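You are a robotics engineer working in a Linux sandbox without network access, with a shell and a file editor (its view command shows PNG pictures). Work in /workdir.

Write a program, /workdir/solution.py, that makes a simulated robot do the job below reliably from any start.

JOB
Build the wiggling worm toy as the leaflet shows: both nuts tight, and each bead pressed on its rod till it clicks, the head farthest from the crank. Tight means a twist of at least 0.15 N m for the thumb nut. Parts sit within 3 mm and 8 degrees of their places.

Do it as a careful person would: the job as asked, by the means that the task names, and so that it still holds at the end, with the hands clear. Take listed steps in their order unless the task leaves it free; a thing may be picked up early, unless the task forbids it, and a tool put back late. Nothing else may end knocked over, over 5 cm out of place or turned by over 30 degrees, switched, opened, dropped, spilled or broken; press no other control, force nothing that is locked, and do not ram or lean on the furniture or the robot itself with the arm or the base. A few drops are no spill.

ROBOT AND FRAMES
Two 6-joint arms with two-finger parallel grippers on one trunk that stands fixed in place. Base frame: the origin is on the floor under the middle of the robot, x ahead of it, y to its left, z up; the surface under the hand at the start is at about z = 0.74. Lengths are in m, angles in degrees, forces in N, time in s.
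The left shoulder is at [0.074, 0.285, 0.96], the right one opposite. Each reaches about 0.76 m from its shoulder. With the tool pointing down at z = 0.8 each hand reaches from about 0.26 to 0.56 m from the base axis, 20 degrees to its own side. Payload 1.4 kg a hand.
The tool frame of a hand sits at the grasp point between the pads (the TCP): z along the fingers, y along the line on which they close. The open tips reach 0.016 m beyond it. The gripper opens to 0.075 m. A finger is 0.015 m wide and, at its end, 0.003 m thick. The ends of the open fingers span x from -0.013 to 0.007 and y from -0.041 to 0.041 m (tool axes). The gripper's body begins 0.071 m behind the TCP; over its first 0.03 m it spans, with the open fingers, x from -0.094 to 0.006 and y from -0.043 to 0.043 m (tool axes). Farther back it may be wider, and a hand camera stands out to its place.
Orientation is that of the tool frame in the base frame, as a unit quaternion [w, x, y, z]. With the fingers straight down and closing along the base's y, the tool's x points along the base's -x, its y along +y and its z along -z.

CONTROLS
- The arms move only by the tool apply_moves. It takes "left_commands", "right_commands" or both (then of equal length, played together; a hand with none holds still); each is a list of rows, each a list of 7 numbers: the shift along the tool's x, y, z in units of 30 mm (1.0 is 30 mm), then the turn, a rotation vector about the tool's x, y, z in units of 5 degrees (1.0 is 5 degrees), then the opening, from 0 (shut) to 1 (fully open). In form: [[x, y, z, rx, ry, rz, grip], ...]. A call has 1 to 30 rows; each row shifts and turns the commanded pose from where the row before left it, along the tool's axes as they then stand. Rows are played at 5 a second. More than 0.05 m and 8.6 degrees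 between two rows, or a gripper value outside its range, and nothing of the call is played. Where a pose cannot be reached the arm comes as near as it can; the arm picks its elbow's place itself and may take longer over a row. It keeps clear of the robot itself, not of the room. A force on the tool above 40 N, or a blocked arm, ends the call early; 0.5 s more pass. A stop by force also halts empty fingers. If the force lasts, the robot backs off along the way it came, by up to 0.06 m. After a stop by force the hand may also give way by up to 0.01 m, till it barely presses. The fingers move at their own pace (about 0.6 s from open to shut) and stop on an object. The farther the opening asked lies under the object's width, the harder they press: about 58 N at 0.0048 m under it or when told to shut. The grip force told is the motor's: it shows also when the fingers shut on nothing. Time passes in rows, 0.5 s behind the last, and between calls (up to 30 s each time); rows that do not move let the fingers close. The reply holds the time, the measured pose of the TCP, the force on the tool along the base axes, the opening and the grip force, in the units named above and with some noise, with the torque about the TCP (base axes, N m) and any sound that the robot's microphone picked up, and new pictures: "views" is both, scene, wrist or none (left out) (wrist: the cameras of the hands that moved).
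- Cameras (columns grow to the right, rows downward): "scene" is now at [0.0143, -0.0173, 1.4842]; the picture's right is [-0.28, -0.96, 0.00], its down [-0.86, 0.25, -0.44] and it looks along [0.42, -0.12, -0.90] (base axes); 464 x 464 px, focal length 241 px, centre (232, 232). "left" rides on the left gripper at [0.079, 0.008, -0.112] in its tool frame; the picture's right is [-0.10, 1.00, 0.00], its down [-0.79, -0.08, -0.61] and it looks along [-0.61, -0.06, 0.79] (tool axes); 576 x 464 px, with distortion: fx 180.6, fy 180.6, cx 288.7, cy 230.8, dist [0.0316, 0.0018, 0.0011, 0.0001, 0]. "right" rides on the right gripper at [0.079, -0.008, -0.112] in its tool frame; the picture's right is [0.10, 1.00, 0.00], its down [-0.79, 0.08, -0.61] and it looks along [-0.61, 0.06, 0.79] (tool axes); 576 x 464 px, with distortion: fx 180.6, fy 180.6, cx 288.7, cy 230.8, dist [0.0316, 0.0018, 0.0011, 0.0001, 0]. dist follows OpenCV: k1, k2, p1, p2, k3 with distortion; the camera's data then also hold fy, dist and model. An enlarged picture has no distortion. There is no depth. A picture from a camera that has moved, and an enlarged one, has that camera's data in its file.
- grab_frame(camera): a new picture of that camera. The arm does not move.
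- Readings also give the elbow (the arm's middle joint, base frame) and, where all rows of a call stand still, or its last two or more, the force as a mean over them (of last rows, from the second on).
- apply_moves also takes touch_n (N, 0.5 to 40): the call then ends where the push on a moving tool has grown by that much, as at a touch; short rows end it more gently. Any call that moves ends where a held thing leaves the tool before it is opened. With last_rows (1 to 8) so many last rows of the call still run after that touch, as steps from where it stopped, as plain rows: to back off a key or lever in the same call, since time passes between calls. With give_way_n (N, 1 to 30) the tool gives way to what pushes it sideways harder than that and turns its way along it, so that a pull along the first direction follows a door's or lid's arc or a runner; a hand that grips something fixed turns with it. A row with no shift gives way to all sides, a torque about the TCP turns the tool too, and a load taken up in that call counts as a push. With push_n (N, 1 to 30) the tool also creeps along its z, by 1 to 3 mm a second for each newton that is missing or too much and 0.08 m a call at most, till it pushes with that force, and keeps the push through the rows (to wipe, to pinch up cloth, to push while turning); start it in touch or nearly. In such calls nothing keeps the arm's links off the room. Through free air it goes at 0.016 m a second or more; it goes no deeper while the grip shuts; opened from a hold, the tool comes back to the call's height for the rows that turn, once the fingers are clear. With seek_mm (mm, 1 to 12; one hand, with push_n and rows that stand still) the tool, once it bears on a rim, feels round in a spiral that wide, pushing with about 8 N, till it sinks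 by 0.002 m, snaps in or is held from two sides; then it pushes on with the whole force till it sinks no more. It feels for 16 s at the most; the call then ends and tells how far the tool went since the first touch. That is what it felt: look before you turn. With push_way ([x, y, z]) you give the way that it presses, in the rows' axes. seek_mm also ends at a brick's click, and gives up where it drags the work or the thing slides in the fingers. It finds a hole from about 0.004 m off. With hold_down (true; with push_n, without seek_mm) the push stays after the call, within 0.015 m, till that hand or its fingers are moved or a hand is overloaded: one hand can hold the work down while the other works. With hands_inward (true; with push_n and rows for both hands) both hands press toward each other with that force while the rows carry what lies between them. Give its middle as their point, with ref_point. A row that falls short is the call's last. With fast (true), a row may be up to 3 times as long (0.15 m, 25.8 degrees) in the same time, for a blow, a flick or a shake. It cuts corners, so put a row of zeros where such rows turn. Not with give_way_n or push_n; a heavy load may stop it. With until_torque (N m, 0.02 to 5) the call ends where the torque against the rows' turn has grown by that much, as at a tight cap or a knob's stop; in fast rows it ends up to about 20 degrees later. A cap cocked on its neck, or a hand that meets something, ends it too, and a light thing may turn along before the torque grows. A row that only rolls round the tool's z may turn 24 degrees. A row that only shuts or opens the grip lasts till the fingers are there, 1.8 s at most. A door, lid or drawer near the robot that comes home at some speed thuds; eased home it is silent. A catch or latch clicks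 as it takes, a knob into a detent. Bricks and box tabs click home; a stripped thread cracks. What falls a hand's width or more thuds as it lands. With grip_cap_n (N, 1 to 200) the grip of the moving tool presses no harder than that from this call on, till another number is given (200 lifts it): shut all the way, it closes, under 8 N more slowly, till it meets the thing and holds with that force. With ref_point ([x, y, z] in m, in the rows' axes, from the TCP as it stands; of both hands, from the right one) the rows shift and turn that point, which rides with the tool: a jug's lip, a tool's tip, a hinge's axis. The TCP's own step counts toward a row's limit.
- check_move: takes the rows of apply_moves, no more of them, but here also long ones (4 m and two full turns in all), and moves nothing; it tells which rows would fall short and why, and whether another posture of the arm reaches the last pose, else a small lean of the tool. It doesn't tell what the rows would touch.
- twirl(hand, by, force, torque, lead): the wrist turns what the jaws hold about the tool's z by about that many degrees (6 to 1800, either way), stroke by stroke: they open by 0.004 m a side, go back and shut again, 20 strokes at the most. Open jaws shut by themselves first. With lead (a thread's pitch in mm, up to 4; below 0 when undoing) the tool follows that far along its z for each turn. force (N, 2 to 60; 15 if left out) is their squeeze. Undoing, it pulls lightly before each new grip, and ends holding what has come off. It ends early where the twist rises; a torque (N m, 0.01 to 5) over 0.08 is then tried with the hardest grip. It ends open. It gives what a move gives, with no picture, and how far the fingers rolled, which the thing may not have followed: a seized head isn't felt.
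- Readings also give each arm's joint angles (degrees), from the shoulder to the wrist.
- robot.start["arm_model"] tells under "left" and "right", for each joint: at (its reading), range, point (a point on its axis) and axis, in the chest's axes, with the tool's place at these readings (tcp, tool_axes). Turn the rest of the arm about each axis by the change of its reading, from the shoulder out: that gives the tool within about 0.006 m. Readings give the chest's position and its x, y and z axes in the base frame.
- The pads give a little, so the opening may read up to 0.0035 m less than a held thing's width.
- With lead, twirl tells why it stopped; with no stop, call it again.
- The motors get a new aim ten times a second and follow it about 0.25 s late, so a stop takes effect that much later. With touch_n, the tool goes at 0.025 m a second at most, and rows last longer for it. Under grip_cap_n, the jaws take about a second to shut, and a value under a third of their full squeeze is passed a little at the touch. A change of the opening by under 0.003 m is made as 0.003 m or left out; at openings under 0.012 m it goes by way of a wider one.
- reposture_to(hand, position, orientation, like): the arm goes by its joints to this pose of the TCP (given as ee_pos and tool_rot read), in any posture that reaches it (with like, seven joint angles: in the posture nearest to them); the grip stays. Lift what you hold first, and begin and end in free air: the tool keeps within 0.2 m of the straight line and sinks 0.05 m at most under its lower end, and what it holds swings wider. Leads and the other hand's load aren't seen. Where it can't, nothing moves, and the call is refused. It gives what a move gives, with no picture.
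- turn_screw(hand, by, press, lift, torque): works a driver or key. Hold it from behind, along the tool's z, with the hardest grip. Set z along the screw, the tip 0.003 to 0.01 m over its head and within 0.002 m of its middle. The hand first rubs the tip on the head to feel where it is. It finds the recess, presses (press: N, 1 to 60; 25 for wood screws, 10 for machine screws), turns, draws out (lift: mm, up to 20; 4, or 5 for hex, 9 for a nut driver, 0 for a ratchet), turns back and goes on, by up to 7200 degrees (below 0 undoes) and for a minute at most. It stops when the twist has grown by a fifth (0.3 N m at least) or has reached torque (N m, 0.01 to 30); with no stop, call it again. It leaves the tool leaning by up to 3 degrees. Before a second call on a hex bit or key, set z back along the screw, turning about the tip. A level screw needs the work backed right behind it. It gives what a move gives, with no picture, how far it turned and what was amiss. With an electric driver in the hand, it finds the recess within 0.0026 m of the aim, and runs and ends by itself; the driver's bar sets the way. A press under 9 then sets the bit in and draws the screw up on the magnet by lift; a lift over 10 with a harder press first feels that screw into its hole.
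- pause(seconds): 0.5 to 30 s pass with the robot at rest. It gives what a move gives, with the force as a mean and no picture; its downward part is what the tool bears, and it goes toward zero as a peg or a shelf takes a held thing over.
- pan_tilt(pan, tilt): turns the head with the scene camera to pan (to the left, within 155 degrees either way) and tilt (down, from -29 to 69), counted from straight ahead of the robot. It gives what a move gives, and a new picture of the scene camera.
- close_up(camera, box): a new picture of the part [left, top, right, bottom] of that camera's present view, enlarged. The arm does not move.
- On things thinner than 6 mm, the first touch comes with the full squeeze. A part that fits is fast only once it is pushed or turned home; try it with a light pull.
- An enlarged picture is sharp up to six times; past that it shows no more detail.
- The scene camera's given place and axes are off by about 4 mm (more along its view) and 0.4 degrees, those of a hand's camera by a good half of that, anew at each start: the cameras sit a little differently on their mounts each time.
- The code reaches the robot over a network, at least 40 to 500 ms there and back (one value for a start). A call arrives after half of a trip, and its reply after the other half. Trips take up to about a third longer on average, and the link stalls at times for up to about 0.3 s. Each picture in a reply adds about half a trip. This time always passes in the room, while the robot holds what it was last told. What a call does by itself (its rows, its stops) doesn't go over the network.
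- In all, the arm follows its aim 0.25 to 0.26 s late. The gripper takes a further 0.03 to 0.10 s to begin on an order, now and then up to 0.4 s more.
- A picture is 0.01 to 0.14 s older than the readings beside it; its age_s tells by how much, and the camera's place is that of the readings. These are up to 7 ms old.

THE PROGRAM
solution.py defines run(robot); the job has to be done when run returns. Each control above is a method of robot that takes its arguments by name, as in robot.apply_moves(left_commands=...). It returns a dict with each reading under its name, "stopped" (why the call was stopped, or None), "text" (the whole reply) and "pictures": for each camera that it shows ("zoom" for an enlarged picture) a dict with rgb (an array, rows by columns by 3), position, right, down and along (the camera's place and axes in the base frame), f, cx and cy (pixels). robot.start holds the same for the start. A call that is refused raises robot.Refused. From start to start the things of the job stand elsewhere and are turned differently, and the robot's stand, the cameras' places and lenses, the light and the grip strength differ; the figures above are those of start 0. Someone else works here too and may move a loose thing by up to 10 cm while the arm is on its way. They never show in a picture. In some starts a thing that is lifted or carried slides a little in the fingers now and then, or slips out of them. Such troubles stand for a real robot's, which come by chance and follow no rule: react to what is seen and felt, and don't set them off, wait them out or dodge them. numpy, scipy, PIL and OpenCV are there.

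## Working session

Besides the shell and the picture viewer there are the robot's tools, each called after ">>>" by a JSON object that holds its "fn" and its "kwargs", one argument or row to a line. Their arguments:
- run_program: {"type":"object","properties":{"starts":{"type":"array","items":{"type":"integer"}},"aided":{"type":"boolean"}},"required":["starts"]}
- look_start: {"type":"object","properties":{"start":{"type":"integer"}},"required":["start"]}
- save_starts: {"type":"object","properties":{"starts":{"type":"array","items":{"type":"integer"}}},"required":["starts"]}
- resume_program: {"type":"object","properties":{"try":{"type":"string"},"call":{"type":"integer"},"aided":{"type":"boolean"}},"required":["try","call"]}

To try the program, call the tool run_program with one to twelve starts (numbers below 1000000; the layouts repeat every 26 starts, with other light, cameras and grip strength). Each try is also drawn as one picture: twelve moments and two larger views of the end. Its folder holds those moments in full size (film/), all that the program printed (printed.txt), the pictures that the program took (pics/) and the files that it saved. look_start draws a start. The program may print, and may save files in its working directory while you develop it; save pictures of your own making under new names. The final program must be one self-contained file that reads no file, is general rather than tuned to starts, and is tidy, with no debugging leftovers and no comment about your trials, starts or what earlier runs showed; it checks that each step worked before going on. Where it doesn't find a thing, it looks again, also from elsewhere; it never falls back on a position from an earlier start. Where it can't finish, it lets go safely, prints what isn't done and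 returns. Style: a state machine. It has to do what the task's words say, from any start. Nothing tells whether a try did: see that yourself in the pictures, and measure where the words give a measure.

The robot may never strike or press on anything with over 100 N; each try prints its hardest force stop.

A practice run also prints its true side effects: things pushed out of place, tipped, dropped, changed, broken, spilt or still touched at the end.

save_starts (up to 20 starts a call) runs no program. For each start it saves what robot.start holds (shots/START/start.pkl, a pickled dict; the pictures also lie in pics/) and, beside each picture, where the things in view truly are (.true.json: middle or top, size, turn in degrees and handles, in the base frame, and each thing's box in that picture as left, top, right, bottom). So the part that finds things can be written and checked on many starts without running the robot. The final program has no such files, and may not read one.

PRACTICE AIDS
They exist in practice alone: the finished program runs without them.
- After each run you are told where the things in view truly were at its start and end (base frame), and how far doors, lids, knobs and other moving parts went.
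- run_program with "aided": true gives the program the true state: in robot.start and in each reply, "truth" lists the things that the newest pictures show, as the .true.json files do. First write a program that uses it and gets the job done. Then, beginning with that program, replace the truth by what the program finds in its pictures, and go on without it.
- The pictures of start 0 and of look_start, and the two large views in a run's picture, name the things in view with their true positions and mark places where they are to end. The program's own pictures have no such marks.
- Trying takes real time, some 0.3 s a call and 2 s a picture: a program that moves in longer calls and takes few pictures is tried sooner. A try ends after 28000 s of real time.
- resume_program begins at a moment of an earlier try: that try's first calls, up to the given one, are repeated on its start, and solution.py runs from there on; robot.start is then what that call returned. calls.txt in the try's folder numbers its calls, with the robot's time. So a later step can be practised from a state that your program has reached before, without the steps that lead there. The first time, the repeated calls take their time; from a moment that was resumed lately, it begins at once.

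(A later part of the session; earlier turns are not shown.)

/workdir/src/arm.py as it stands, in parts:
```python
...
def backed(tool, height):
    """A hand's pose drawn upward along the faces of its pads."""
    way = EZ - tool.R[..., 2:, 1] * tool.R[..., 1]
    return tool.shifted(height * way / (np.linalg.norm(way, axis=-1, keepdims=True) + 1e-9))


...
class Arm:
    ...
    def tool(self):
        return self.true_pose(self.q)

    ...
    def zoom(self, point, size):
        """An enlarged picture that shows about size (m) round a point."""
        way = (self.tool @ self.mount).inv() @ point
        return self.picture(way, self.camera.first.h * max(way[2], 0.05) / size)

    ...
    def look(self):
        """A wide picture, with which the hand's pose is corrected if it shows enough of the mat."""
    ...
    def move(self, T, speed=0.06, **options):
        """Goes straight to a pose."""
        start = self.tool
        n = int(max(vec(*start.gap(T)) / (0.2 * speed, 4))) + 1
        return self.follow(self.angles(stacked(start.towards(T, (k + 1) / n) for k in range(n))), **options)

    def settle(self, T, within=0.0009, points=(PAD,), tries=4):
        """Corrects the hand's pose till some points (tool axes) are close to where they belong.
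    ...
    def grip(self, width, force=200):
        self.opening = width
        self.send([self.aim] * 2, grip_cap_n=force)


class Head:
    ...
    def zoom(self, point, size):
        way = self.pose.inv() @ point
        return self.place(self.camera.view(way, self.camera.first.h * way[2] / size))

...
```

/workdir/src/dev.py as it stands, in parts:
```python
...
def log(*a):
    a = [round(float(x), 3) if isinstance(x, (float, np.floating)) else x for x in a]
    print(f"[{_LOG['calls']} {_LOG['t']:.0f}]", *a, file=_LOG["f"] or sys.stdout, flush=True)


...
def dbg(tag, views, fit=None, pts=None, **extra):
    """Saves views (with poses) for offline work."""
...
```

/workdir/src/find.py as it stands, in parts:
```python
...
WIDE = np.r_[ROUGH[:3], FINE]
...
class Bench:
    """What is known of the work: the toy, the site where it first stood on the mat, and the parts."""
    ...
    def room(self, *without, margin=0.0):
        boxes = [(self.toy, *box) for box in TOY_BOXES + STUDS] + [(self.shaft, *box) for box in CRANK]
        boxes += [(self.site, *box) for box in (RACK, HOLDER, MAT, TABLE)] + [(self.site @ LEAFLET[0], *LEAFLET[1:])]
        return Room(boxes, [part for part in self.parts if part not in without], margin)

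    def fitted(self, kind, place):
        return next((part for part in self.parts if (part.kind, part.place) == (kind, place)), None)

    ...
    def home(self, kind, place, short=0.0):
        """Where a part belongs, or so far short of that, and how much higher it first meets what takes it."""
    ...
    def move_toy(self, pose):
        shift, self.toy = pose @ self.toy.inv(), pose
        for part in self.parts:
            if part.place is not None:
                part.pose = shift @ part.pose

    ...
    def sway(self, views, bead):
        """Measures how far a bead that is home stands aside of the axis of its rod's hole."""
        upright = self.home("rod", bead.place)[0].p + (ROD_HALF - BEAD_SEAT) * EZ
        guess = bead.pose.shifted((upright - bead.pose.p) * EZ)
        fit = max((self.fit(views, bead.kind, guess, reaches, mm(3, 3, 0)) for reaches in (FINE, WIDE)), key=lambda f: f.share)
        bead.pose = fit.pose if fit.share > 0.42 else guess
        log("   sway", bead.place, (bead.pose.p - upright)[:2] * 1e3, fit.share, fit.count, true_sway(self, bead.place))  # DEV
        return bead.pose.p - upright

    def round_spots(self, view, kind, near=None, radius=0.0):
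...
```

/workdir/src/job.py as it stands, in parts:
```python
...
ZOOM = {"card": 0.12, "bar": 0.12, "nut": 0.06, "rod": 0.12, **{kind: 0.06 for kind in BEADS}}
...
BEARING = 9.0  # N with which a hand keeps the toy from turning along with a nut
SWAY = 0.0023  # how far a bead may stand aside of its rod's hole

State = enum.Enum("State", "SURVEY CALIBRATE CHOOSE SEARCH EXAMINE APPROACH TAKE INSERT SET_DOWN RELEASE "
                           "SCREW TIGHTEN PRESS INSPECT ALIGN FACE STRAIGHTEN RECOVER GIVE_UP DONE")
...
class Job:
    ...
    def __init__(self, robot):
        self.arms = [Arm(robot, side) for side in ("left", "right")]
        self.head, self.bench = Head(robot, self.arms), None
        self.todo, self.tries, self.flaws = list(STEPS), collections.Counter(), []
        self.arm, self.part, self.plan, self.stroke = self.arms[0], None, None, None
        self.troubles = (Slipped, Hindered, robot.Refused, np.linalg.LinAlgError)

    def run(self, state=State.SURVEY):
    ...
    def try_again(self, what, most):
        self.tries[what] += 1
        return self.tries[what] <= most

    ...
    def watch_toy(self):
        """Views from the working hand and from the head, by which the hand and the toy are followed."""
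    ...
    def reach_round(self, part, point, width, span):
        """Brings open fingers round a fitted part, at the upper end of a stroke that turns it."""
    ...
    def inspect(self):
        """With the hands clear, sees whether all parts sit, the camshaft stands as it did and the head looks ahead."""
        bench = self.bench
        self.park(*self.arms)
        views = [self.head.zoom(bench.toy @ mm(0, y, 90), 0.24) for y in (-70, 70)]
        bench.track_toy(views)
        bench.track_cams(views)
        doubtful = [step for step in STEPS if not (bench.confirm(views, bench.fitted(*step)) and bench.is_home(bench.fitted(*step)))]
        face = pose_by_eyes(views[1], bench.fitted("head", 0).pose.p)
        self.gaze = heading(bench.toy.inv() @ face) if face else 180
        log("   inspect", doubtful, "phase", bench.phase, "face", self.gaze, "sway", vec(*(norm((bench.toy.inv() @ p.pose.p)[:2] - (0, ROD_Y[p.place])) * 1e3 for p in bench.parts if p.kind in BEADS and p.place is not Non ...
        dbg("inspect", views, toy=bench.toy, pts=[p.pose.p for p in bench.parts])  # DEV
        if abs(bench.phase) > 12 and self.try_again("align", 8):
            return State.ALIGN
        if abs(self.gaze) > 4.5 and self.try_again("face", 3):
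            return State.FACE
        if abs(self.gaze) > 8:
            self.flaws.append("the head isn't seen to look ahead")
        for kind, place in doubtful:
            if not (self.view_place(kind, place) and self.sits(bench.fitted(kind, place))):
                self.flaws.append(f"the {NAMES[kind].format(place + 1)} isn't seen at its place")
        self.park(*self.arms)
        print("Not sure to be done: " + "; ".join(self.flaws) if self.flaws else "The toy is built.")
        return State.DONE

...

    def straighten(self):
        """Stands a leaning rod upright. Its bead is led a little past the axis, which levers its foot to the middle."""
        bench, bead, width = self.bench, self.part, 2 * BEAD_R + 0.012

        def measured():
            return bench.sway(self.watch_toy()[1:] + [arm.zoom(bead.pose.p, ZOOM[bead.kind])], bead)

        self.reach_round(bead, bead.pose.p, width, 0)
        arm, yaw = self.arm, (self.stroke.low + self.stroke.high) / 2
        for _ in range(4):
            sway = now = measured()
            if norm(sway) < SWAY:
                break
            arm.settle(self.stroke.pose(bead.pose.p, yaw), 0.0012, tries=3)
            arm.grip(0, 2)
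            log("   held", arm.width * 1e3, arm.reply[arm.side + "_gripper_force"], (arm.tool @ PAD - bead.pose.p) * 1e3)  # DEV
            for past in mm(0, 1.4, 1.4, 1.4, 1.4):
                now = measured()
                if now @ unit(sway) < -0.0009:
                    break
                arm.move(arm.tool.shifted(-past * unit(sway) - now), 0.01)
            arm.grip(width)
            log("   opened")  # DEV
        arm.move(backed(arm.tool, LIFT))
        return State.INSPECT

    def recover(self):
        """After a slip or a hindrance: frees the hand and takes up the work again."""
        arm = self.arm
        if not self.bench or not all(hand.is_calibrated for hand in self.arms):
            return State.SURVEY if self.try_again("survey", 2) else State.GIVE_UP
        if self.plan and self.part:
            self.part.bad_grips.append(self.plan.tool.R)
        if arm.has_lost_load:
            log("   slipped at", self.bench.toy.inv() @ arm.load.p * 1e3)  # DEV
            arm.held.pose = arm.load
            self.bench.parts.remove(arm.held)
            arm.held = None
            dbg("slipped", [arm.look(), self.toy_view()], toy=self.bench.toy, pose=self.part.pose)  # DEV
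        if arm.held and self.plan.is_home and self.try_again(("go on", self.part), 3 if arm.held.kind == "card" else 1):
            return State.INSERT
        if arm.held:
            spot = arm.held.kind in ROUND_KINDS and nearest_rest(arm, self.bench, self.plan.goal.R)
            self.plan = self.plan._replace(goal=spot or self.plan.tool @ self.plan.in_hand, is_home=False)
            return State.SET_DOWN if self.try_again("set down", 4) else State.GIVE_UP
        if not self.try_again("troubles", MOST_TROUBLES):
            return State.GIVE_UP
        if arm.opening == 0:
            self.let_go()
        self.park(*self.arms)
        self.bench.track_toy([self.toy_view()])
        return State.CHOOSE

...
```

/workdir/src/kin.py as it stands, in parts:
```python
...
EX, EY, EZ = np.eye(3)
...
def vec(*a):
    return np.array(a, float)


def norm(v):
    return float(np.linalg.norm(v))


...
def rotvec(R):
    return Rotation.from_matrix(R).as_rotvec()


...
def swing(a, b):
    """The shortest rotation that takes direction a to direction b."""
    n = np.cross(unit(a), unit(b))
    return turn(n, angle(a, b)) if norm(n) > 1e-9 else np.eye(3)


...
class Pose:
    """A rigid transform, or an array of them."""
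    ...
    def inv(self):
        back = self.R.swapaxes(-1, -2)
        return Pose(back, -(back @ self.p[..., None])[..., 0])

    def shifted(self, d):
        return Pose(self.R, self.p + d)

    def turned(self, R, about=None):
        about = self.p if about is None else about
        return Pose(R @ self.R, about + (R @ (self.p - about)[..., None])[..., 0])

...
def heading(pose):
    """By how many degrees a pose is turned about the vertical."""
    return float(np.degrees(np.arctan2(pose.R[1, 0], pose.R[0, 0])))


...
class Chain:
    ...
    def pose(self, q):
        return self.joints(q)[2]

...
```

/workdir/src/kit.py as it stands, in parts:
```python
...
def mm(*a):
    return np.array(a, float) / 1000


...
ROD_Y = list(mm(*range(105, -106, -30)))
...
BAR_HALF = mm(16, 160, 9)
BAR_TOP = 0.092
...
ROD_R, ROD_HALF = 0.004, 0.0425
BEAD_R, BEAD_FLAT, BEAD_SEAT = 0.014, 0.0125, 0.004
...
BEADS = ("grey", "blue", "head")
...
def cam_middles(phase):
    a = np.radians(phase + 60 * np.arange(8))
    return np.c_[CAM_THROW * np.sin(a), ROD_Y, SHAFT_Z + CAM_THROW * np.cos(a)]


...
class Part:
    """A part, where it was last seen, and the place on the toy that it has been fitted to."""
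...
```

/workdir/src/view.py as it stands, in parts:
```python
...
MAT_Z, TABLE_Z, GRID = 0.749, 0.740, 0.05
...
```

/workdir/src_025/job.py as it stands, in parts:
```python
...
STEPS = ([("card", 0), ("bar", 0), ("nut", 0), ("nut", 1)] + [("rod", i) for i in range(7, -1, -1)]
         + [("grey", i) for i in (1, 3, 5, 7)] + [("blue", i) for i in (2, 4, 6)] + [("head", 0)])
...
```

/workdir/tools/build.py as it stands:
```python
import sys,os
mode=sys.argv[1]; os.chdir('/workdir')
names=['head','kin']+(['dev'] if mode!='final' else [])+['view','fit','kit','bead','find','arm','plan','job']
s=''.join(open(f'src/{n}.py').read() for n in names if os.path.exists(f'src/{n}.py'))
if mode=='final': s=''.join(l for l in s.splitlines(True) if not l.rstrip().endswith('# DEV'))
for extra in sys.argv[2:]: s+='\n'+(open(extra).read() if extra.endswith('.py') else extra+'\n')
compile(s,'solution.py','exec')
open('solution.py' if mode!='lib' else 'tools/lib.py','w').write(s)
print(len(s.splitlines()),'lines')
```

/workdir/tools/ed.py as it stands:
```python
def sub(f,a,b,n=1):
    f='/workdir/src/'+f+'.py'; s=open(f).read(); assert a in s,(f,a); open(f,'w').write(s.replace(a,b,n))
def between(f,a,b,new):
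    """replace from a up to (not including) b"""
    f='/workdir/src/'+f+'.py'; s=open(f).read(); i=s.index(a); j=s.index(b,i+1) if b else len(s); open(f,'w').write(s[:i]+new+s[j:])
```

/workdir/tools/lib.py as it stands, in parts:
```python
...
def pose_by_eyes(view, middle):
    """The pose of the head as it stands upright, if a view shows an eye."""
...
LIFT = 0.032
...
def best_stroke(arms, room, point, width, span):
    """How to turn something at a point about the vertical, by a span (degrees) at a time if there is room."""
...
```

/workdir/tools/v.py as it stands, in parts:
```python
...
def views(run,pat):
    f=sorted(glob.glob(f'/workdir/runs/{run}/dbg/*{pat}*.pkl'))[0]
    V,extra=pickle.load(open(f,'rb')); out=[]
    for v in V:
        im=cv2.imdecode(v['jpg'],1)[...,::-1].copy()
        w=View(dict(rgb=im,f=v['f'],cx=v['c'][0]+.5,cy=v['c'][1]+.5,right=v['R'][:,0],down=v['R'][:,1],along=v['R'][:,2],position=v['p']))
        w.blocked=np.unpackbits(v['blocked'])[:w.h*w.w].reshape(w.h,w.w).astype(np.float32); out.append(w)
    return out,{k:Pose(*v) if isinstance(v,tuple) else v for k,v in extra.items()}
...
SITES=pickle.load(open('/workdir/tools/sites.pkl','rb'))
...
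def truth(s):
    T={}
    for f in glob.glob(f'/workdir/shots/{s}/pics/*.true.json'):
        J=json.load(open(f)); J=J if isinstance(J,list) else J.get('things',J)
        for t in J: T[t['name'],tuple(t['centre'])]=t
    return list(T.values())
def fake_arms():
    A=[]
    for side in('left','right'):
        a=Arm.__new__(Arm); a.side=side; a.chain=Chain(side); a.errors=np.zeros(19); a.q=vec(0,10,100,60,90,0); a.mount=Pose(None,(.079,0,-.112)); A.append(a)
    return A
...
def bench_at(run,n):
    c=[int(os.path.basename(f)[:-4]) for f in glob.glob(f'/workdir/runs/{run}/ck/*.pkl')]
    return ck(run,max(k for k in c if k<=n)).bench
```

```bash
cd /workdir; python3 tools/build.py lib >/dev/null; cat > tools/sw.py <<'EOF'
import sys
from v import *
lib.log=lambda *a:None
run,lo,hi=sys.argv[1],int(sys.argv[2]),int(sys.argv[3])
B=bench_at(run,lo)
beads=sorted((p for p in B.parts if p.kind in BEADS),key=lambda p:p.place)
for f in sorted(glob.glob(f'/workdir/runs/{run}/dbg/*toy.pkl')):
    n=int(os.path.basename(f).split('_')[0])
    if not lo<=n<=hi: continue
    V,e=views(run,os.path.basename(f)[:-4])
    B.move_toy(e['pose']@Pose(None,-(BAR_TOP-BAR_HALF[2])*EZ))
    row=[]
    for b in beads:
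        up=B.home('rod',b.place)[0].p+(ROD_HALF-BEAD_SEAT)*EZ
        fit=max((B.fit(V,b.kind,Pose(None,up+d),WIDE,mm(3,3,0)) for d in (0*EX,.003*EX)),key=lambda f:f.share)
        s=(fit.pose.p-up)*1e3
        row.append(f"{s[0]:4.1f},{s[1]:4.1f}" if fit.share>.45 else "    -    ")
    print(n,' | '.join(row))
EOF
cd tools; python3 sw.py 036_start127 1142 1290; python3 sw.py 036_start127 1420 1575;  python3 sw.py 036_start127 1705 1855
```

```text
1142  3.9, 0.3 |  4.2,-0.1 | -0.4,-2.0 |  2.7,-0.0 |  2.9,-0.1 |  4.1,-0.1 |  3.7,-0.4 | -0.4,-3.8
1146  3.4, 0.6 |  3.9, 0.5 | -0.3,-1.5 |  2.4, 0.4 |  2.8,-0.2 |  3.9, 0.2 |  3.6,-0.1 |  1.2,-3.1
1158  2.7, 0.3 |  3.9, 0.6 | -0.3,-1.4 |  2.7, 0.5 |  2.8, 0.3 |  3.8, 0.7 |  3.8, 0.4 |     -    
1162  2.6, 0.2 |  3.8, 0.1 | -0.4,-1.5 |  2.5, 0.3 |  2.6, 0.1 |  3.9, 0.0 |  3.8,-0.4 | -0.5,-3.9
1177  2.7, 0.1 | -0.9, 1.8 | -0.1,-1.6 |  2.3, 0.1 |  3.0,-0.0 |  3.8,-0.2 |     -     | -0.6,-4.0
1181  2.7,-0.1 | -0.8, 1.6 | -0.4,-1.2 |  2.3, 0.5 |  2.6, 0.2 |  3.8, 0.3 |  3.8,-0.1 | -0.3,-3.9
1196  2.7, 0.0 | -0.7, 1.7 |  0.6,-0.0 |  1.9, 0.1 |  2.6, 0.1 |  3.8, 0.0 |  3.7,-0.3 | -0.6,-4.0
1200  2.8,-0.0 | -0.5, 1.7 |  0.2,-0.7 |  1.8, 0.6 |  2.6, 0.2 |  3.8, 0.2 |  3.2, 0.4 | -0.4,-4.0
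1211  2.9,-0.0 | -0.3, 2.0 |  0.8,-0.9 | -0.0, 0.9 |  2.9, 0.2 |  3.9, 0.1 |  3.2, 0.1 | -0.5,-4.1
1215  2.9,-0.1 | -0.2, 1.9 |  0.8,-0.5 | -0.0, 0.5 |  2.5, 0.4 |  3.7, 0.3 |  3.0, 0.1 | -0.4,-3.8
1228  3.1, 0.6 | -0.1, 3.8 |  1.0,-1.4 |  1.4, 0.9 |  1.8, 0.8 |  4.1, 0.6 |  3.1, 0.4 | -0.5,-3.6
1232  3.1, 0.2 | -0.1, 3.4 |  0.9,-1.6 |  1.3, 0.4 |  1.5, 0.5 |  3.8, 0.1 |  3.0,-0.0 | -0.6,-3.9
1247  3.2, 0.7 | -0.1, 3.6 |  1.5,-1.5 |  1.4, 1.0 |  1.7, 0.5 |  3.9, 0.3 |  3.4, 0.5 | -0.6,-3.5
1251  3.2, 0.3 | -0.0, 3.4 |  1.4,-1.9 |  1.1,-0.0 |  2.0, 0.4 |  4.0,-0.2 |  3.2, 0.4 | -0.6,-3.6
1265  3.3, 0.6 | -0.0, 3.5 |  2.1,-1.7 |  1.5, 0.6 |  2.1, 0.6 |  3.7, 0.3 |  2.6, 1.2 | -0.5,-3.4
1269  3.4, 0.5 | -0.1, 3.5 |  2.1,-1.7 |  1.4, 0.5 |  1.9, 0.5 |  3.6, 0.1 |  2.2, 1.3 | -0.6,-3.1
1280  3.4, 0.5 | -0.0, 3.5 |  3.2,-1.9 |  1.4, 0.6 |  2.0, 0.5 |  3.7, 0.1 |  2.9, 0.7 | -0.9,-0.1
1284  3.2, 0.3 | -0.0, 3.2 |  3.3,-2.1 |  1.4, 0.1 |  1.7,-0.1 |  4.0,-0.1 |  3.1, 0.1 | -0.6,-1.1
1286  3.2, 0.3 | -0.1, 3.3 |  3.3,-2.1 |  1.4,-0.1 |  1.8,-0.1 |  4.0,-0.1 |  3.1, 0.1 | -0.8,-1.1
1289  2.8, 0.8 | -0.1, 3.8 |  3.4,-1.9 |  1.3, 0.8 |  1.6, 0.2 |  4.2, 0.1 |  3.0, 0.2 | -1.1,-0.6
1421  4.0,-1.3 |  4.0,-3.2 |  3.6, 0.3 | -1.9, 0.0 |  2.7,-0.1 | -3.4,-0.7 | -2.2, 1.4 | -3.2, 1.4
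1424  3.5,-1.3 |  3.8,-3.1 |  3.6, 0.1 | -1.9, 0.5 |  2.6,-0.2 | -3.1,-0.5 | -2.3, 1.0 | -3.3, 1.4
1437  2.5, 0.5 |  3.5,-3.2 |  3.3, 0.2 | -1.8, 0.2 |  2.7, 0.0 | -3.2,-0.3 | -2.4, 1.1 |     -    
1441  2.3, 0.7 |  3.7,-3.2 |  3.5, 0.2 | -2.0, 0.4 |  2.5, 0.1 | -3.2,-0.5 | -2.5, 0.9 | -3.6, 1.6
1454  2.3, 0.7 | -0.4, 0.2 |  3.1,-0.1 | -1.9, 0.2 |  2.6, 0.2 | -3.2,-0.6 | -2.5, 0.0 |     -    
1458  2.2, 0.6 | -0.4,-0.0 |  3.6, 0.0 | -1.9,-0.1 |  2.4, 0.1 | -3.6,-0.8 | -2.5,-0.4 | -3.4, 1.2
1474  2.7, 0.5 | -0.3, 0.0 |  0.2, 1.1 | -2.1, 0.6 |  2.8, 0.2 | -3.4,-0.9 | -2.4,-0.6 | -3.6, 1.4
1478  2.5, 0.5 | -0.2,-0.3 | -0.2, 1.6 | -2.2, 0.3 |  2.7, 0.1 | -3.5,-1.2 | -2.9,-0.3 | -3.4, 1.4
1493  2.7, 0.5 | -0.3,-0.6 |  0.4, 2.2 |  1.6, 0.5 |  2.6, 0.0 | -3.5,-1.5 | -2.9,-0.4 | -3.4, 1.6
1497  2.8, 0.4 | -0.3,-0.7 |  0.6, 1.5 |  1.8, 0.7 |  2.9, 0.0 | -3.6,-1.2 | -3.0,-0.1 | -3.5, 1.8
1511  2.8, 0.5 | -0.3,-0.9 |  1.0, 1.8 |  1.8, 0.8 |  1.3, 0.9 | -3.7,-1.0 | -2.8,-0.1 | -3.4, 2.1
1515  2.8, 0.6 | -0.2,-0.7 |  1.0, 2.0 |  1.9, 0.7 |  1.6, 0.7 | -3.4,-1.2 | -3.0,-0.0 | -3.9, 2.1
1530  2.9, 0.4 | -0.2,-1.3 |  1.8, 1.5 |  1.7, 0.6 |  1.3, 0.4 |  1.9, 1.0 | -3.0,-0.2 | -3.5, 2.0
1534  3.0, 0.6 | -0.2,-1.3 |  2.0, 1.9 |  1.9, 0.4 |  1.8, 0.5 |  2.0, 1.2 | -2.9, 0.0 | -3.4, 2.3
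1550  3.1, 0.6 | -0.1,-1.6 |  3.5, 1.6 |  2.0, 0.5 |  2.2, 0.4 |  2.0, 1.5 |  2.2, 0.2 | -3.4, 2.4
1554  3.0, 0.5 | -0.1,-1.6 |  3.3, 1.7 |  1.8, 0.4 |  1.9, 0.4 |  1.9, 1.4 |  2.3,-0.4 | -3.5, 2.7
1568  3.1, 0.5 | -0.1,-1.6 |  3.5, 1.6 |  1.9, 0.4 |  2.0, 0.4 |  1.9, 1.2 |  2.3, 0.1 | -1.6, 0.8
1572  2.9, 0.2 | -0.3,-2.1 |  3.4, 1.2 |  1.7,-0.2 |  2.0,-0.0 |  1.8, 0.6 |  2.5,-0.8 | -1.6,-0.3
1574  2.8, 0.1 | -0.2,-2.1 |  3.4, 1.2 |  1.7,-0.2 |  2.0, 0.0 |  1.7, 0.8 |  2.5,-0.7 | -1.6,-0.3
1705  2.2, 0.1 | -0.1, 1.4 |  3.4,-1.9 | -1.9,-1.5 | -2.4,-2.2 | -3.2, 0.4 |  2.4,-0.1 | -1.7, 3.4
1708  1.7, 0.1 | -0.3, 1.6 |  3.5,-2.0 | -1.9,-1.2 | -2.5,-2.4 | -3.1, 0.4 |  2.4,-0.1 | -1.8, 3.5
1721  0.9, 0.2 | -0.1, 3.4 |  3.2,-2.0 | -1.7,-0.2 | -2.3,-2.2 | -3.2, 0.7 |  2.5, 0.3 |     -    
1725  0.7,-0.1 | -0.3, 3.1 |  3.2,-2.0 | -2.0,-0.3 | -2.5,-2.2 | -3.2, 0.5 |  2.4,-0.2 | -2.0, 3.5
1738  1.0, 0.4 | -0.5, 0.9 |  3.5,-2.1 | -1.9, 0.0 | -2.5,-2.2 | -3.1, 0.4 |  2.5,-0.2 | -2.2, 3.3
1742  1.0, 0.1 | -0.4, 1.0 |  3.4,-2.0 | -1.8,-0.0 | -2.4,-2.3 | -3.6, 0.2 |  2.5,-0.2 | -1.8, 3.2
1756  1.3,-0.1 | -0.3, 1.2 | -0.0,-0.1 | -1.8, 0.6 | -2.4,-2.1 | -3.4, 0.5 |  2.6,-0.2 | -1.7, 3.2
1760  1.5,-0.0 | -0.3, 1.0 | -0.4,-0.6 | -1.9, 0.7 | -2.4,-2.2 | -3.5, 0.4 |  2.0, 0.1 | -1.8, 3.2
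1776  1.7,-0.0 | -0.3, 1.2 | -0.1,-0.7 |  1.0, 0.5 | -2.2,-2.0 | -3.3, 0.6 |  2.1, 0.2 | -1.8, 3.3
1780  1.7,-0.1 | -0.1, 0.8 | -0.3,-0.5 |  1.0,-0.3 | -2.2,-2.2 | -3.3, 0.6 |  1.9, 0.4 | -1.9, 3.5
1794  2.0,-0.0 | -0.2, 1.2 | -0.1,-0.6 |  1.0, 0.4 |  1.4, 0.1 | -3.6, 0.6 |  2.0, 0.4 | -2.0, 3.7
1798  1.9,-0.1 | -0.1, 0.9 | -0.3,-0.8 |  1.1,-0.2 |  1.8,-0.1 | -3.3, 0.5 |  1.9, 0.6 | -2.1, 3.6
1811  2.0,-0.1 | -0.1, 0.8 | -0.2,-1.1 |  0.9,-0.2 |  1.4,-0.1 |  3.2, 0.6 |  2.1, 0.2 | -1.9, 3.6
1815  2.1,-0.2 | -0.1, 0.7 | -0.2,-1.3 |  0.9,-0.4 |  2.1,-0.1 |  3.5, 0.3 |  2.2, 0.6 | -1.8, 3.6
1829  2.3,-0.2 | -0.2, 0.6 | -0.3,-1.2 |  1.2,-0.2 |  2.1, 0.0 |  3.3, 0.5 |  0.8, 0.8 | -2.0, 3.6
1833  2.1,-0.1 | -0.1, 0.7 | -0.1,-1.2 |  1.1, 0.1 |  2.0,-0.1 |  3.5, 0.5 |  1.3,-0.1 | -2.1, 3.7
1847  2.5,-0.3 | -0.2, 0.4 | -0.2,-1.4 |  1.2,-0.3 |  2.2, 0.0 |  3.7, 0.4 |  1.7,-0.5 | -0.7, 0.3
1851  2.3,-0.2 | -0.0, 0.8 | -0.2,-1.4 |  1.4,-0.1 |  1.9,-0.3 |  4.0, 0.4 |  1.7,-0.4 | -0.2,-0.1
1853  2.2,-0.3 | -0.1, 0.5 | -0.2,-1.6 |  1.2,-0.4 |  1.9,-0.4 |  3.9, 0.3 |  1.7,-0.6 | -0.2,-0.3
```

```bash
cd /workdir; awk -F'[][ ]' '($2>1142 && $2<1284) || ($2>1421 && $2<1572) || ($2>1705 && $2<1851)' runs/036_start127/log.txt | grep -E "led|  T " | sed -E 's/ +rod.*//; s/ miss.*to/ to/' | cut -c1-100
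```

```text
[1154 1708]    led [-0.06  0.34  0.77] [-0.09  0.51  0.03] w 26.4 8.4
[1159 1711]   T A 0 from [3.42 0.61] to [2.75 0.42] = 2.784
[1172 1727]    led [ 0.27 -0.86  0.74] [-0.03  0.28  0.05] w 27.0 10.1
[1173 1729]    led [-0.38  0.21  0.86] [ 0.04  0.22 -0.13] w 27.0 10.4
[1178 1732]   T A 1 from [3.88 0.28] to [-0.7   1.53] = 1.686
[1191 1748]    led [-0.54  1.27  0.85] [ 0.25 -0.19 -0.03] w 27.0 11.1
[1192 1750]    led [-0.04  0.66  0.65] [ 0.14 -0.29 -0.08] w 27.0 11.1
[1197 1752]   T A 2 from [-0.16 -1.59] to [ 0.42 -0.19] = 0.458
[1206 1763]    led [-0.74  1.25  0.66] [ 0.1   0.46 -0.38] w 26.9 11.2
[1207 1765]    led [ 0.57 -0.26 -0.14] [ 0.12 -0.19 -0.19] w 26.9 10.8
[1212 1768]   T A 3 from [1.96 0.31] to [0.02 0.48] = 0.484
[1223 1781]    led [-0.71  1.24  0.6 ] [-0.19  0.39 -0.21] w 26.9 12.0
[1224 1783]    led [-0.4   0.16  0.69] [-0.27  0.2  -0.09] w 26.9 11.9
[1229 1786]   T A 4 from [ 2.7 -0.2] to [1.5  0.73] = 1.667
[1242 1802]    led [-0.42  1.62  0.54] [-0.1   0.21 -0.35] w 27.4 13.6
[1243 1804]    led [0.53 0.16 0.52] [-0.34 -0.03 -0.42] w 27.4 14.0
[1248 1807]   T A 5 from [ 3.76 -0.23] to [ 3.82 -0.2 ] = 3.824
[1261 1822]    led [-0.15  0.78  0.55] [-0.22  0.32 -0.05] w 27.4 12.0
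[1266 1826]   T A 6 from [ 3.02 -0.03] to [2.38 0.88] = 2.541
[1276 1838]    led [-0.25  0.44  0.08] [ 0.17  0.03 -0.1 ] w 26.6 12.9
[1281 1841]   T A 7 from [-0.39 -3.38] to [-0.81 -0.32] = 0.875
[1433 2024]    led [-0.49  0.32  0.64] [-0.21 -0.07  0.17] w 26.6 6.9
[1438 2028]   T B 0 from [ 3.51 -1.32] to [2.4  0.68] = 2.491
[1449 2042]    led [-0.72  0.73  0.56] [0.04 0.24 0.24] w 27.4 5.5
[1450 2044]    led [-0.19 -0.13  0.45] [-0.13  0.12  0.15] w 27.4 5.4
[1455 2047]   T B 1 from [ 3.73 -3.32] to [-0.4  -0.18] = 0.438
[1468 2063]    led [-2.03  1.82  0.45] [-0.24  0.31 -0.21] w 27.0 9.5
[1469 2065]    led [-1.18 -0.41  0.82] [-0.48  0.02 -0.36] w 27.0 9.6
[1470 2066]    led [-0.7  -0.43  0.72] [-0.33 -0.33 -0.36] w 27.0 9.6
[1475 2069]   T B 2 from [ 3.4  -0.25] to [0.11 1.44] = 1.448
[1487 2085]    led [ 0.63  0.96 -1.74] [-0.03 -0.1  -0.01] w 26.9 7.6
[1488 2087]    led [ 0.9  -0.14 -2.15] [ 0.02  0.05 -0.04] w 26.9 7.5
[1489 2088]    led [ 0.51  0.04 -1.46] [ 0.09  0.14 -0.11] w 26.9 7.2
[1494 2091]   T B 3 from [-1.94 -0.1 ] to [1.69 0.27] = 1.709
[1507 2108]    led [-0.59  0.46  0.46] [-0.12 -0.04 -0.19] w 26.9 7.9
[1512 2111]   T B 4 from [ 2.71 -0.12] to [1.51 0.63] = 1.638
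[1525 2129]    led [ 0.18  1.43 -0.58] [-0.05  0.29 -0.35] w 26.6 6.6
[1526 2131]    led [ 0.52 -0.35 -0.85] [-0.19  0.16 -0.25] w 26.6 7.1
[1531 2134]   T B 5 from [-3.5  -1.49] to [1.88 0.86] = 2.067
[1544 2150]    led [ 0.68  0.49 -0.47] [ 0.11 -0.21 -0.04] w 27.5 7.4
[1545 2152]    led [ 1.08 -0.55 -0.14] [ 0.17 -0.12 -0.03] w 27.5 7.2
[1546 2154]    led [0.09 0.93 0.25] [ 0.11 -0.01 -0.18] w 27.5 7.2
[1551 2157]   T B 6 from [-2.92 -0.04] to [ 1.98 -0.11] = 1.985
[1563 2172]    led [ 0.26 -1.62  0.45] [-0.    0.02  0.4 ] w 27.5 7.6
[1564 2174]    led [ 0.07 -0.07  0.26] [0.21 0.12 0.5 ] w 27.5 7.5
[1569 2177]   T B 7 from [-3.49  2.38] to [-1.78  0.37] = 1.815
[1715 2353]    led [ 1.37 -0.19  0.87] [-0.2   0.67 -0.15] w 26.6 12.0
[1716 2355]    led [0.73 0.57 0.96] [-0.16  0.68 -0.18] w 26.6 12.6
[1717 2356]    led [0.91 0.58 0.37] [-0.19  0.53 -0.21] w 26.6 12.1
[1722 2359]   T C 0 from [1.79 0.13] to [0.9  0.34] = 0.964
[1734 2374]    led [0.31 0.61 0.64] [-0.82 -0.28  0.06] w 26.6 12.1
[1739 2378]   T C 1 from [-0.39  2.96] to [-0.47  0.97] = 1.076
[1750 2392]    led [0.33 0.81 0.6 ] [0.34 0.59 0.06] w 26.9 13.8
[1751 2393]    led [0.78 0.33 0.59] [0.33 0.57 0.06] w 26.9 14.4
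[1752 2395]    led [ 0.64 -0.04 -1.37] [0.16 0.42 0.02] w 26.9 13.5
[1757 2398]   T C 2 from [ 3.35 -2.23] to [-0.2  -0.15] = 0.249
[1770 2413]    led [-0.41 -0.85 -0.3 ] [-0.41 -0.35  0.13] w 27.0 12.6
[1771 2414]    led [-0.78  0.53 -0.14] [-0.24 -0.28  0.1 ] w 27.0 12.9
[1772 2416]    led [-0.37  0.56  0.71] [ 0.12 -0.13 -0.12] w 27.0 12.9
[1777 2419]   T C 3 from [-1.82  0.36] to [1.06 0.17] = 1.075
[1790 2435]    led [-0.51 -0.31 -0.02] [ 0.49 -0.53  0.15] w 26.7 12.9
[1795 2439]   T C 4 from [-2.43 -2.31] to [ 1.55 -0.23] = 1.568
[1806 2452]    led [-0.94  0.84 -1.82] [-0.17 -0.45 -0.18] w 26.6 11.6
[1807 2454]    led [-0.55 -0.29 -1.94] [ 0.11 -0.51  0.24] w 26.6 11.7
[1812 2457]   T C 5 from [-3.48  0.27] to [3.25 0.29] = 3.263
[1823 2470]    led [0.87 0.86 0.53] [-0.1   0.36  0.01] w 27.5 6.5
[1824 2472]    led [1.01 0.62 0.25] [-0.06  0.33 -0.04] w 27.5 6.9
[1825 2473]    led [ 0.59  0.32 -0.05] [ 0.02  0.25 -0.14] w 27.5 6.7
[1830 2476]   T C 6 from [2.09 0.39] to [1.05 0.45] = 1.143
[1841 2489]    led [-0.39  1.49 -0.05] [-0.79 -0.37 -0.05] w 27.4 14.3
[1842 2492]    led [-0.13  0.9   0.02] [-0.66 -0.32 -0.04] w 27.4 13.8
[1843 2493]    led [-0.24  1.08  0.1 ] [-0.52 -0.32 -0.1 ] w 27.4 14.2
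[1848 2496]   T C 7 from [-2.1   3.47] to [-0.27  0.34] = 0.434
```

```bash
cd /workdir/tools
cat > e1.py <<'EOF'
from ed import *
between('job','    def straighten(self):','    def recover(self):','''    def straighten(self):
        """Swings a leaning rod upright by its bead, against the side of its hole to which its cam tips it."""
        bench, bead, width = self.bench, self.leaning.pop(0), 2 * BEAD_R + 0.01
        self.reach_round(bead, bead.pose.p, width, 0)
        arm, yaw = self.arm, (self.stroke.low + self.stroke.high) / 2
        bench.sway(self.watch_toy()[1:] + [arm.zoom(bead.pose.p, ZOOM[bead.kind])], bead)
        arm.move(self.stroke.pose(bead.pose.p, yaw), 0.04)
        arm.look()
        if arm.settle(self.stroke.pose(bead.pose.p, yaw), 0.0006) < 0.002:
            arm.grip(0, 10)
            side = -np.sign(cam_middles(bench.phase)[bead.place, 0]) * bench.toy.R[:, 0]
            hole = bench.toy @ vec(0, ROD_Y[bead.place], BAR_TOP - BAR_HALF[2]) + 0.0005 * side
            held, lead = (arm.tool.inv() @ bead.pose.p) * (1, 0, 1), 0.001 * EZ
            upright = arm.tool.turned(swing(arm.tool @ held - hole, EZ), hole).shifted(0.0005 * side)
            arm.move(upright.shifted(lead), 0.006, free=False)
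            arm.look()
            for _ in range(2):
                miss = (upright @ held - arm.tool @ held) * (1, 1, 0)
                log("   led", miss * 1e3, np.degrees(rotvec(arm.tool.R @ upright.R.T)), arm.width * 1e3)  # DEV
                if norm(miss) > 0.0007:
                    lead = lead + 0.6 * miss
                    arm.move(upright.shifted(lead), free=False)
            arm.grip(width)
        arm.move(backed(arm.tool, LIFT))
        return State.STRAIGHTEN if self.leaning else State.INSPECT

''')
sub('job','''        face = pose_by_eyes(views[1], bench.fitted("head", 0).pose.p)
        self.gaze''','''        beads = [bench.fitted(*step) for step in sorted(set(STEPS) - set(doubtful), key=lambda step: step[1]) if step[0] in BEADS]
        sways = [norm(bench.sway(views, bead)) for bead in beads]
        face = pose_by_eyes(views[1], bench.fitted("head", 0).pose.p)
        self.gaze''')
between('job','        log("   inspect", doubtful','        dbg("inspect"','''        log("   inspect", doubtful, "phase", bench.phase, "face", self.gaze, "sway", vec(*sways) * 1e3, "toy", (bench.site.inv() @ bench.toy).p * 1e3, heading(bench.site.inv() @ bench.toy))  # DEV
''')
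sub('job','''        if abs(self.gaze) > 8:
''','''        if max(sways, default=0) > 0.9 * SWAY and self.try_again("straighten", 6):
            self.leaning = [bead for bead, sway in zip(beads, sways) if sway > 0.78 * SWAY]
            return State.STRAIGHTEN
        self.flaws += [f"rod {bead.place + 1} leans" for bead, sway in zip(beads, sways) if sway > SWAY]
        if abs(self.gaze) > 8:
''')
sub('job',"SWAY = 0.0023  # how far a bead may stand aside of its rod's hole","SWAY = 0.003  # how far a bead may be from its place")
sub('job','''        self.arm, self.part, self.plan, self.stroke = self.arms[0], None, None, None
''','''        self.arm, self.part, self.plan, self.stroke = self.arms[0], None, None, None
        self.gaze, self.leaning = 0.0, []
''')
sub('find','''        """Measures how far a bead that is home stands aside of the axis of its rod's hole."""''','''        """Measures how far a bead that is home is from where it would be on an upright rod and an unturned cam."""''')
sub('find','''        return bead.pose.p - upright
''','''        return bead.pose.p - upright + (cam_middles(self.phase) - cam_middles(0))[bead.place] * EZ
''')
EOF
python3 e1.py; cat ed.py; grep -n "def straighten" -B3 -A3 ../src/job.py; grep -n "def recover" -B3 ../src/job.py; cat t_plan.py; grep -h "inspect \[" ../runs/034_*/log.txt | cut -c1-200
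```

```text
def sub(f,a,b,n=1):
    f='/workdir/src/'+f+'.py'; s=open(f).read(); assert a in s,(f,a); open(f,'w').write(s.replace(a,b,n))
def between(f,a,b,new):
    """replace from a up to (not including) b"""
    f='/workdir/src/'+f+'.py'; s=open(f).read(); i=s.index(a); j=s.index(b,i+1) if b else len(s); open(f,'w').write(s[:i]+new+s[j:])
636-            arm.move(backed(stroke.pose(head.pose.p, end), LIFT))
637-        return State.INSPECT
638-
639:    def straighten(self):
640-        """Swings a leaning rod upright by its bead, against the side of its hole to which its cam tips it."""
641-        bench, bead, width = self.bench, self.leaning.pop(0), 2 * BEAD_R + 0.01
642-        self.reach_round(bead, bead.pose.p, width, 0)
662-        arm.move(backed(arm.tool, LIFT))
663-        return State.STRAIGHTEN if self.leaning else State.INSPECT
664-
665:    def recover(self):
from v import *
# plans for all parts of all layouts, from the benches of earlier runs
done=set(); A=fake_arms()
for run in sorted(glob.glob('/workdir/runs/02[578]_start*'),reverse=True):
    run=os.path.basename(run); L=int(run[9:])%26
    if L in done or not glob.glob(f'/workdir/runs/{run}/dbg/*survey*'): continue
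    V,e=views(run,'survey'); b=Bench(e['toy']); lib.log=lambda *a:0; b.update(V,NAMES)
    for f in sorted(glob.glob(f'/workdir/runs/{run}/dbg/00[0-6]*_s[we][ea]*.pkl')):
        if b.missing(): b.update(views(run,os.path.basename(f)[:-4])[0],b.missing())
    done.add(L); out=[]
    for kind,place in STEPS:
        for p in b.loose(kind): p.maybe_tipped=False
        P={p:best_plan(A,b,p,place) for p in b.loose(kind) if b.is_ready(p)}; tag=''
        if not any(P.values()) and kind in ROUND_KINDS: P={p:best_rest(A,b,p,place) for p in b.loose(kind)}; tag='R'
        if any(P.values()):
            p,pl=min((x for x in P.items() if x[1]),key=lambda x:x[1].cost); b.parts.remove(p)
            if tag or pl.cost>4: out.append(f'{kind[:2]}{place}{tag}:{pl.cost:.0f}')
        else:
            out.append(f'{kind[:2]}{place}:NONE{[tuple((b.site.inv()@p.pose.p*1e3).round()) for p in b.loose(kind)]}'); b.parts=[p for p in b.parts if p not in b.loose(kind)[:1]]
        new=Part(kind,b.home(kind,place)[0],place); b.parts.append(new)
        if kind in BEADS and best_pose(A,b.room(new),*presses(new.pose.p),STRADDLE,0.02)[0] is None: out.append('NOPRESS')
        if kind=='nut' and best_stroke(A,b.room(new),new.pose.p+.003*EZ,.036,120) is None: out.append('NOSTROKE')
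    print(L,' '.join(out),end=' | ',flush=True)
print(sorted(set(range(26))-done))
[1242 1657]    inspect [] phase 8.374 face 180 sway [3.77 0.79 2.27 2.3  3.98 2.14 2.42 3.  ] toy [-10.74   3.22   0.  ] 1.693
[1373 1822]    inspect [] phase 8.208 face 1.809 sway [3.61 0.64 2.61 2.15 3.99 2.42 2.97 3.7 ] toy [-10.7    3.27   0.  ] 1.699
[1433 1986]    inspect [] phase 5.527 face -69.441 sway [3.86 0.64 3.81 4.5  2.2  2.69 1.78 5.08] toy [-11.3    1.44   0.  ] -1.472
[1459 2025]    inspect [] phase 10.07 face -0.155 sway [3.78 0.85 3.79 4.73 1.92 2.81 2.02 3.81] toy [-11.31   1.36   0.  ] -1.468
[1603 2150]    inspect [] phase 8.851 face -88.422 sway [4.16 2.57 2.94 3.45 3.13 4.38 1.25 3.95] toy [-16.92  -0.13   0.  ] -3.462
[1642 2204]    inspect [] phase 8.932 face 1.654 sway [4.5  2.38 3.93 3.43 2.87 4.3  1.3  3.16] toy [-16.88  -0.12   0.  ] -3.444
[1198 1602]    inspect [('grey', 1)] phase -3.599 face 76.093 sway [0.9  1.78 3.02 1.18 4.53 3.26 3.67 4.82] toy [-4.4   4.57  0.  ] 1.657
[1245 1667]    inspect [('grey', 1)] phase -4.074 face 1.881 sway [0.95 1.51 3.   1.36 4.54 3.23 3.8  2.8 ] toy [-4.39  4.47  0.  ] 1.656
[1193 1696]    inspect [] phase -0.881 face 92.968 sway [3.77 2.64 3.84 4.37 3.12 3.52 1.69 2.35] toy [-19.55   7.43   0.  ] -5.497
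[1220 1741]    inspect [] phase -1.752 face 0.0 sway [3.98 2.48 3.69 4.09 3.42 3.36 1.58 2.88] toy [-19.55   7.43   0.  ] -5.487
[1216 1857]    inspect [] phase 7.531 face 180 sway [3.43 2.68 3.76 3.84 2.59 3.84 2.32 5.07] toy [-3.17  5.55  0.  ] 0.891
[1244 1904]    inspect [] phase 6.86 face 46.448 sway [4.18 2.63 4.11 4.07 2.58 4.27 2.73 4.05] toy [-3.17  5.55  0.  ] 0.865
[1273 1953]    inspect [] phase 6.376 face 3.151 sway [4.48 2.58 4.47 4.18 2.5  4.6  2.84 3.81] toy [-3.17  5.47  0.  ] 0.846
[1189 1484]    inspect [] phase 9.29 face -58.285 sway [3.49 1.74 3.87 3.61 3.46 4.98 3.55 4.18] toy [-8.18 -1.21  0.  ] -1.684
[1224 1530]    inspect [] phase 8.702 face -0.437 sway [3.56 1.61 3.97 3.92 3.55 5.13 3.73 3.31] toy [-8.19 -1.21  0.  ] -1.67
[1200 1728]    inspect [('grey', 1)] phase -8.045 face 97.198 sway [0.93 1.12 3.88 3.74 4.97 3.49 3.21 6.05] toy [-10.08   7.4    0.  ] -1.597
[1238 1787]    inspect [('grey', 1)] phase -8.425 face 3.217 sway [0.84 1.21 3.85 3.38 5.14 3.69 3.2  2.72] toy [-10.1    7.31   0.  ] -1.584
[1142 1690]    inspect [] phase -2.452 face -54.063 sway [3.25 2.29 3.77 3.62 2.06 2.68 3.13 3.73] toy [-8.9   3.65  0.  ] -1.732
[1160 1725]    inspect [] phase -3.758 face -0.384 sway [3.11 2.33 3.75 3.68 2.18 2.43 3.02 2.45] toy [-8.85  3.63  0.  ] -1.728
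[1376 2184]    inspect [] phase 4.672 face -51.786 sway [3.03 2.94 3.14 3.77 2.75 3.89 1.   4.29] toy [-0.44  1.24  0.  ] 1.177
[1393 2216]    inspect [] phase 5.098 face -0.066 sway [3.25 2.89 3.34 4.03 2.82 4.07 1.1  3.3 ] toy [-0.46  1.13  0.  ] 1.168
```

```bash
cd /workdir; python3 tools/build.py lib; cd tools; cat > t_str.py <<'EOF'
from v import *
lib.log=lambda *a:0
A=fake_arms()
print(type(SITES), len(SITES))
seen=set()
for s in range(26):
    card=[t for t in truth(s) if t['name']=='grass card']
    if not card: print(s,'?'); continue
    p=vec(*card[0]['centre'])-(0.1,0,0); p[2]=MAT_Z
    if tuple(p.round(2)) in seen: continue
    seen.add(tuple(p.round(2)))
    b=Bench(Pose(None,p)); b.parts=[]
    for k,pl in STEPS: b.parts.append(Part(k,b.home(k,pl)[0],pl))
    out=[]
    for bead in sorted((q for q in b.parts if q.kind in BEADS),key=lambda q:q.place):
        st=best_stroke(A,b.room(bead),bead.pose.p,0.038,0)
        out.append(f"{st.arm.side[0]}{st.pitch}/{(st.low+st.high)//2}" if st else 'NONE')
    print(s,p.round(3),*out)
EOF
python3 t_str.py
```

```text
2620 lines
<class 'list'> 12
0 [ 0.36 -0.06  0.75] r22/80 l22/-80 l22/-80 l22/-80 l28/-80 l28/-80 l28/-80 r22/80
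1 [ 0.51 -0.11  0.75] r34/70 r34/70 r28/80 r28/80 r22/80 r16/70 r22/70 r28/70
2 [ 0.46 -0.06  0.75] r28/70 l28/-80 r28/80 r22/80 r22/80 r22/80 r22/70 r22/80
4 [0.51 0.04 0.75] l22/-70 l22/-70 l28/-80 l28/-80 l34/-70 l34/-70 r28/70 r34/70
7 [ 0.46 -0.01  0.75] l22/-70 l22/-80 l22/-80 l28/-80 r22/80 r22/80 r22/70 r22/80
8 [0.41 0.04 0.75] l16/-80 l16/-80 r28/80 r28/80 r22/80 r22/80 r22/80 l28/-80
9 [ 0.56 -0.06  0.75] l46/-70 NONE r40/70 NONE NONE r34/70 r34/70 r34/70
11 [ 0.41 -0.06  0.75] l22/-80 l22/-80 l22/-80 l28/-80 l28/-80 r16/80 r16/80 r22/80
12 [ 0.51 -0.06  0.75] l28/-70 r34/70 r34/70 r28/80 r28/80 r22/70 r22/70 r22/80
13 [0.51 0.09 0.75] l22/-70 l16/-70 l22/-80 l28/-80 l28/-80 l34/-70 l34/-70 r34/70
14 [ 0.41 -0.11  0.75] l22/-80 l22/-80 l22/-80 r22/80 r16/80 r16/80 r16/80 r22/80
18 [ 0.56 -0.01  0.75] l40/-70 NONE NONE NONE l46/-70 NONE r40/70 r40/70
23 [ 0.46 -0.11  0.75] r28/70 r22/80 r22/80 r22/80 r22/80 r16/80 r22/70 r16/80
25 [ 0.41 -0.01  0.75] l22/-80 r28/80 l22/-80 r22/80 r22/80 l28/-80 r22/80 r22/80
```

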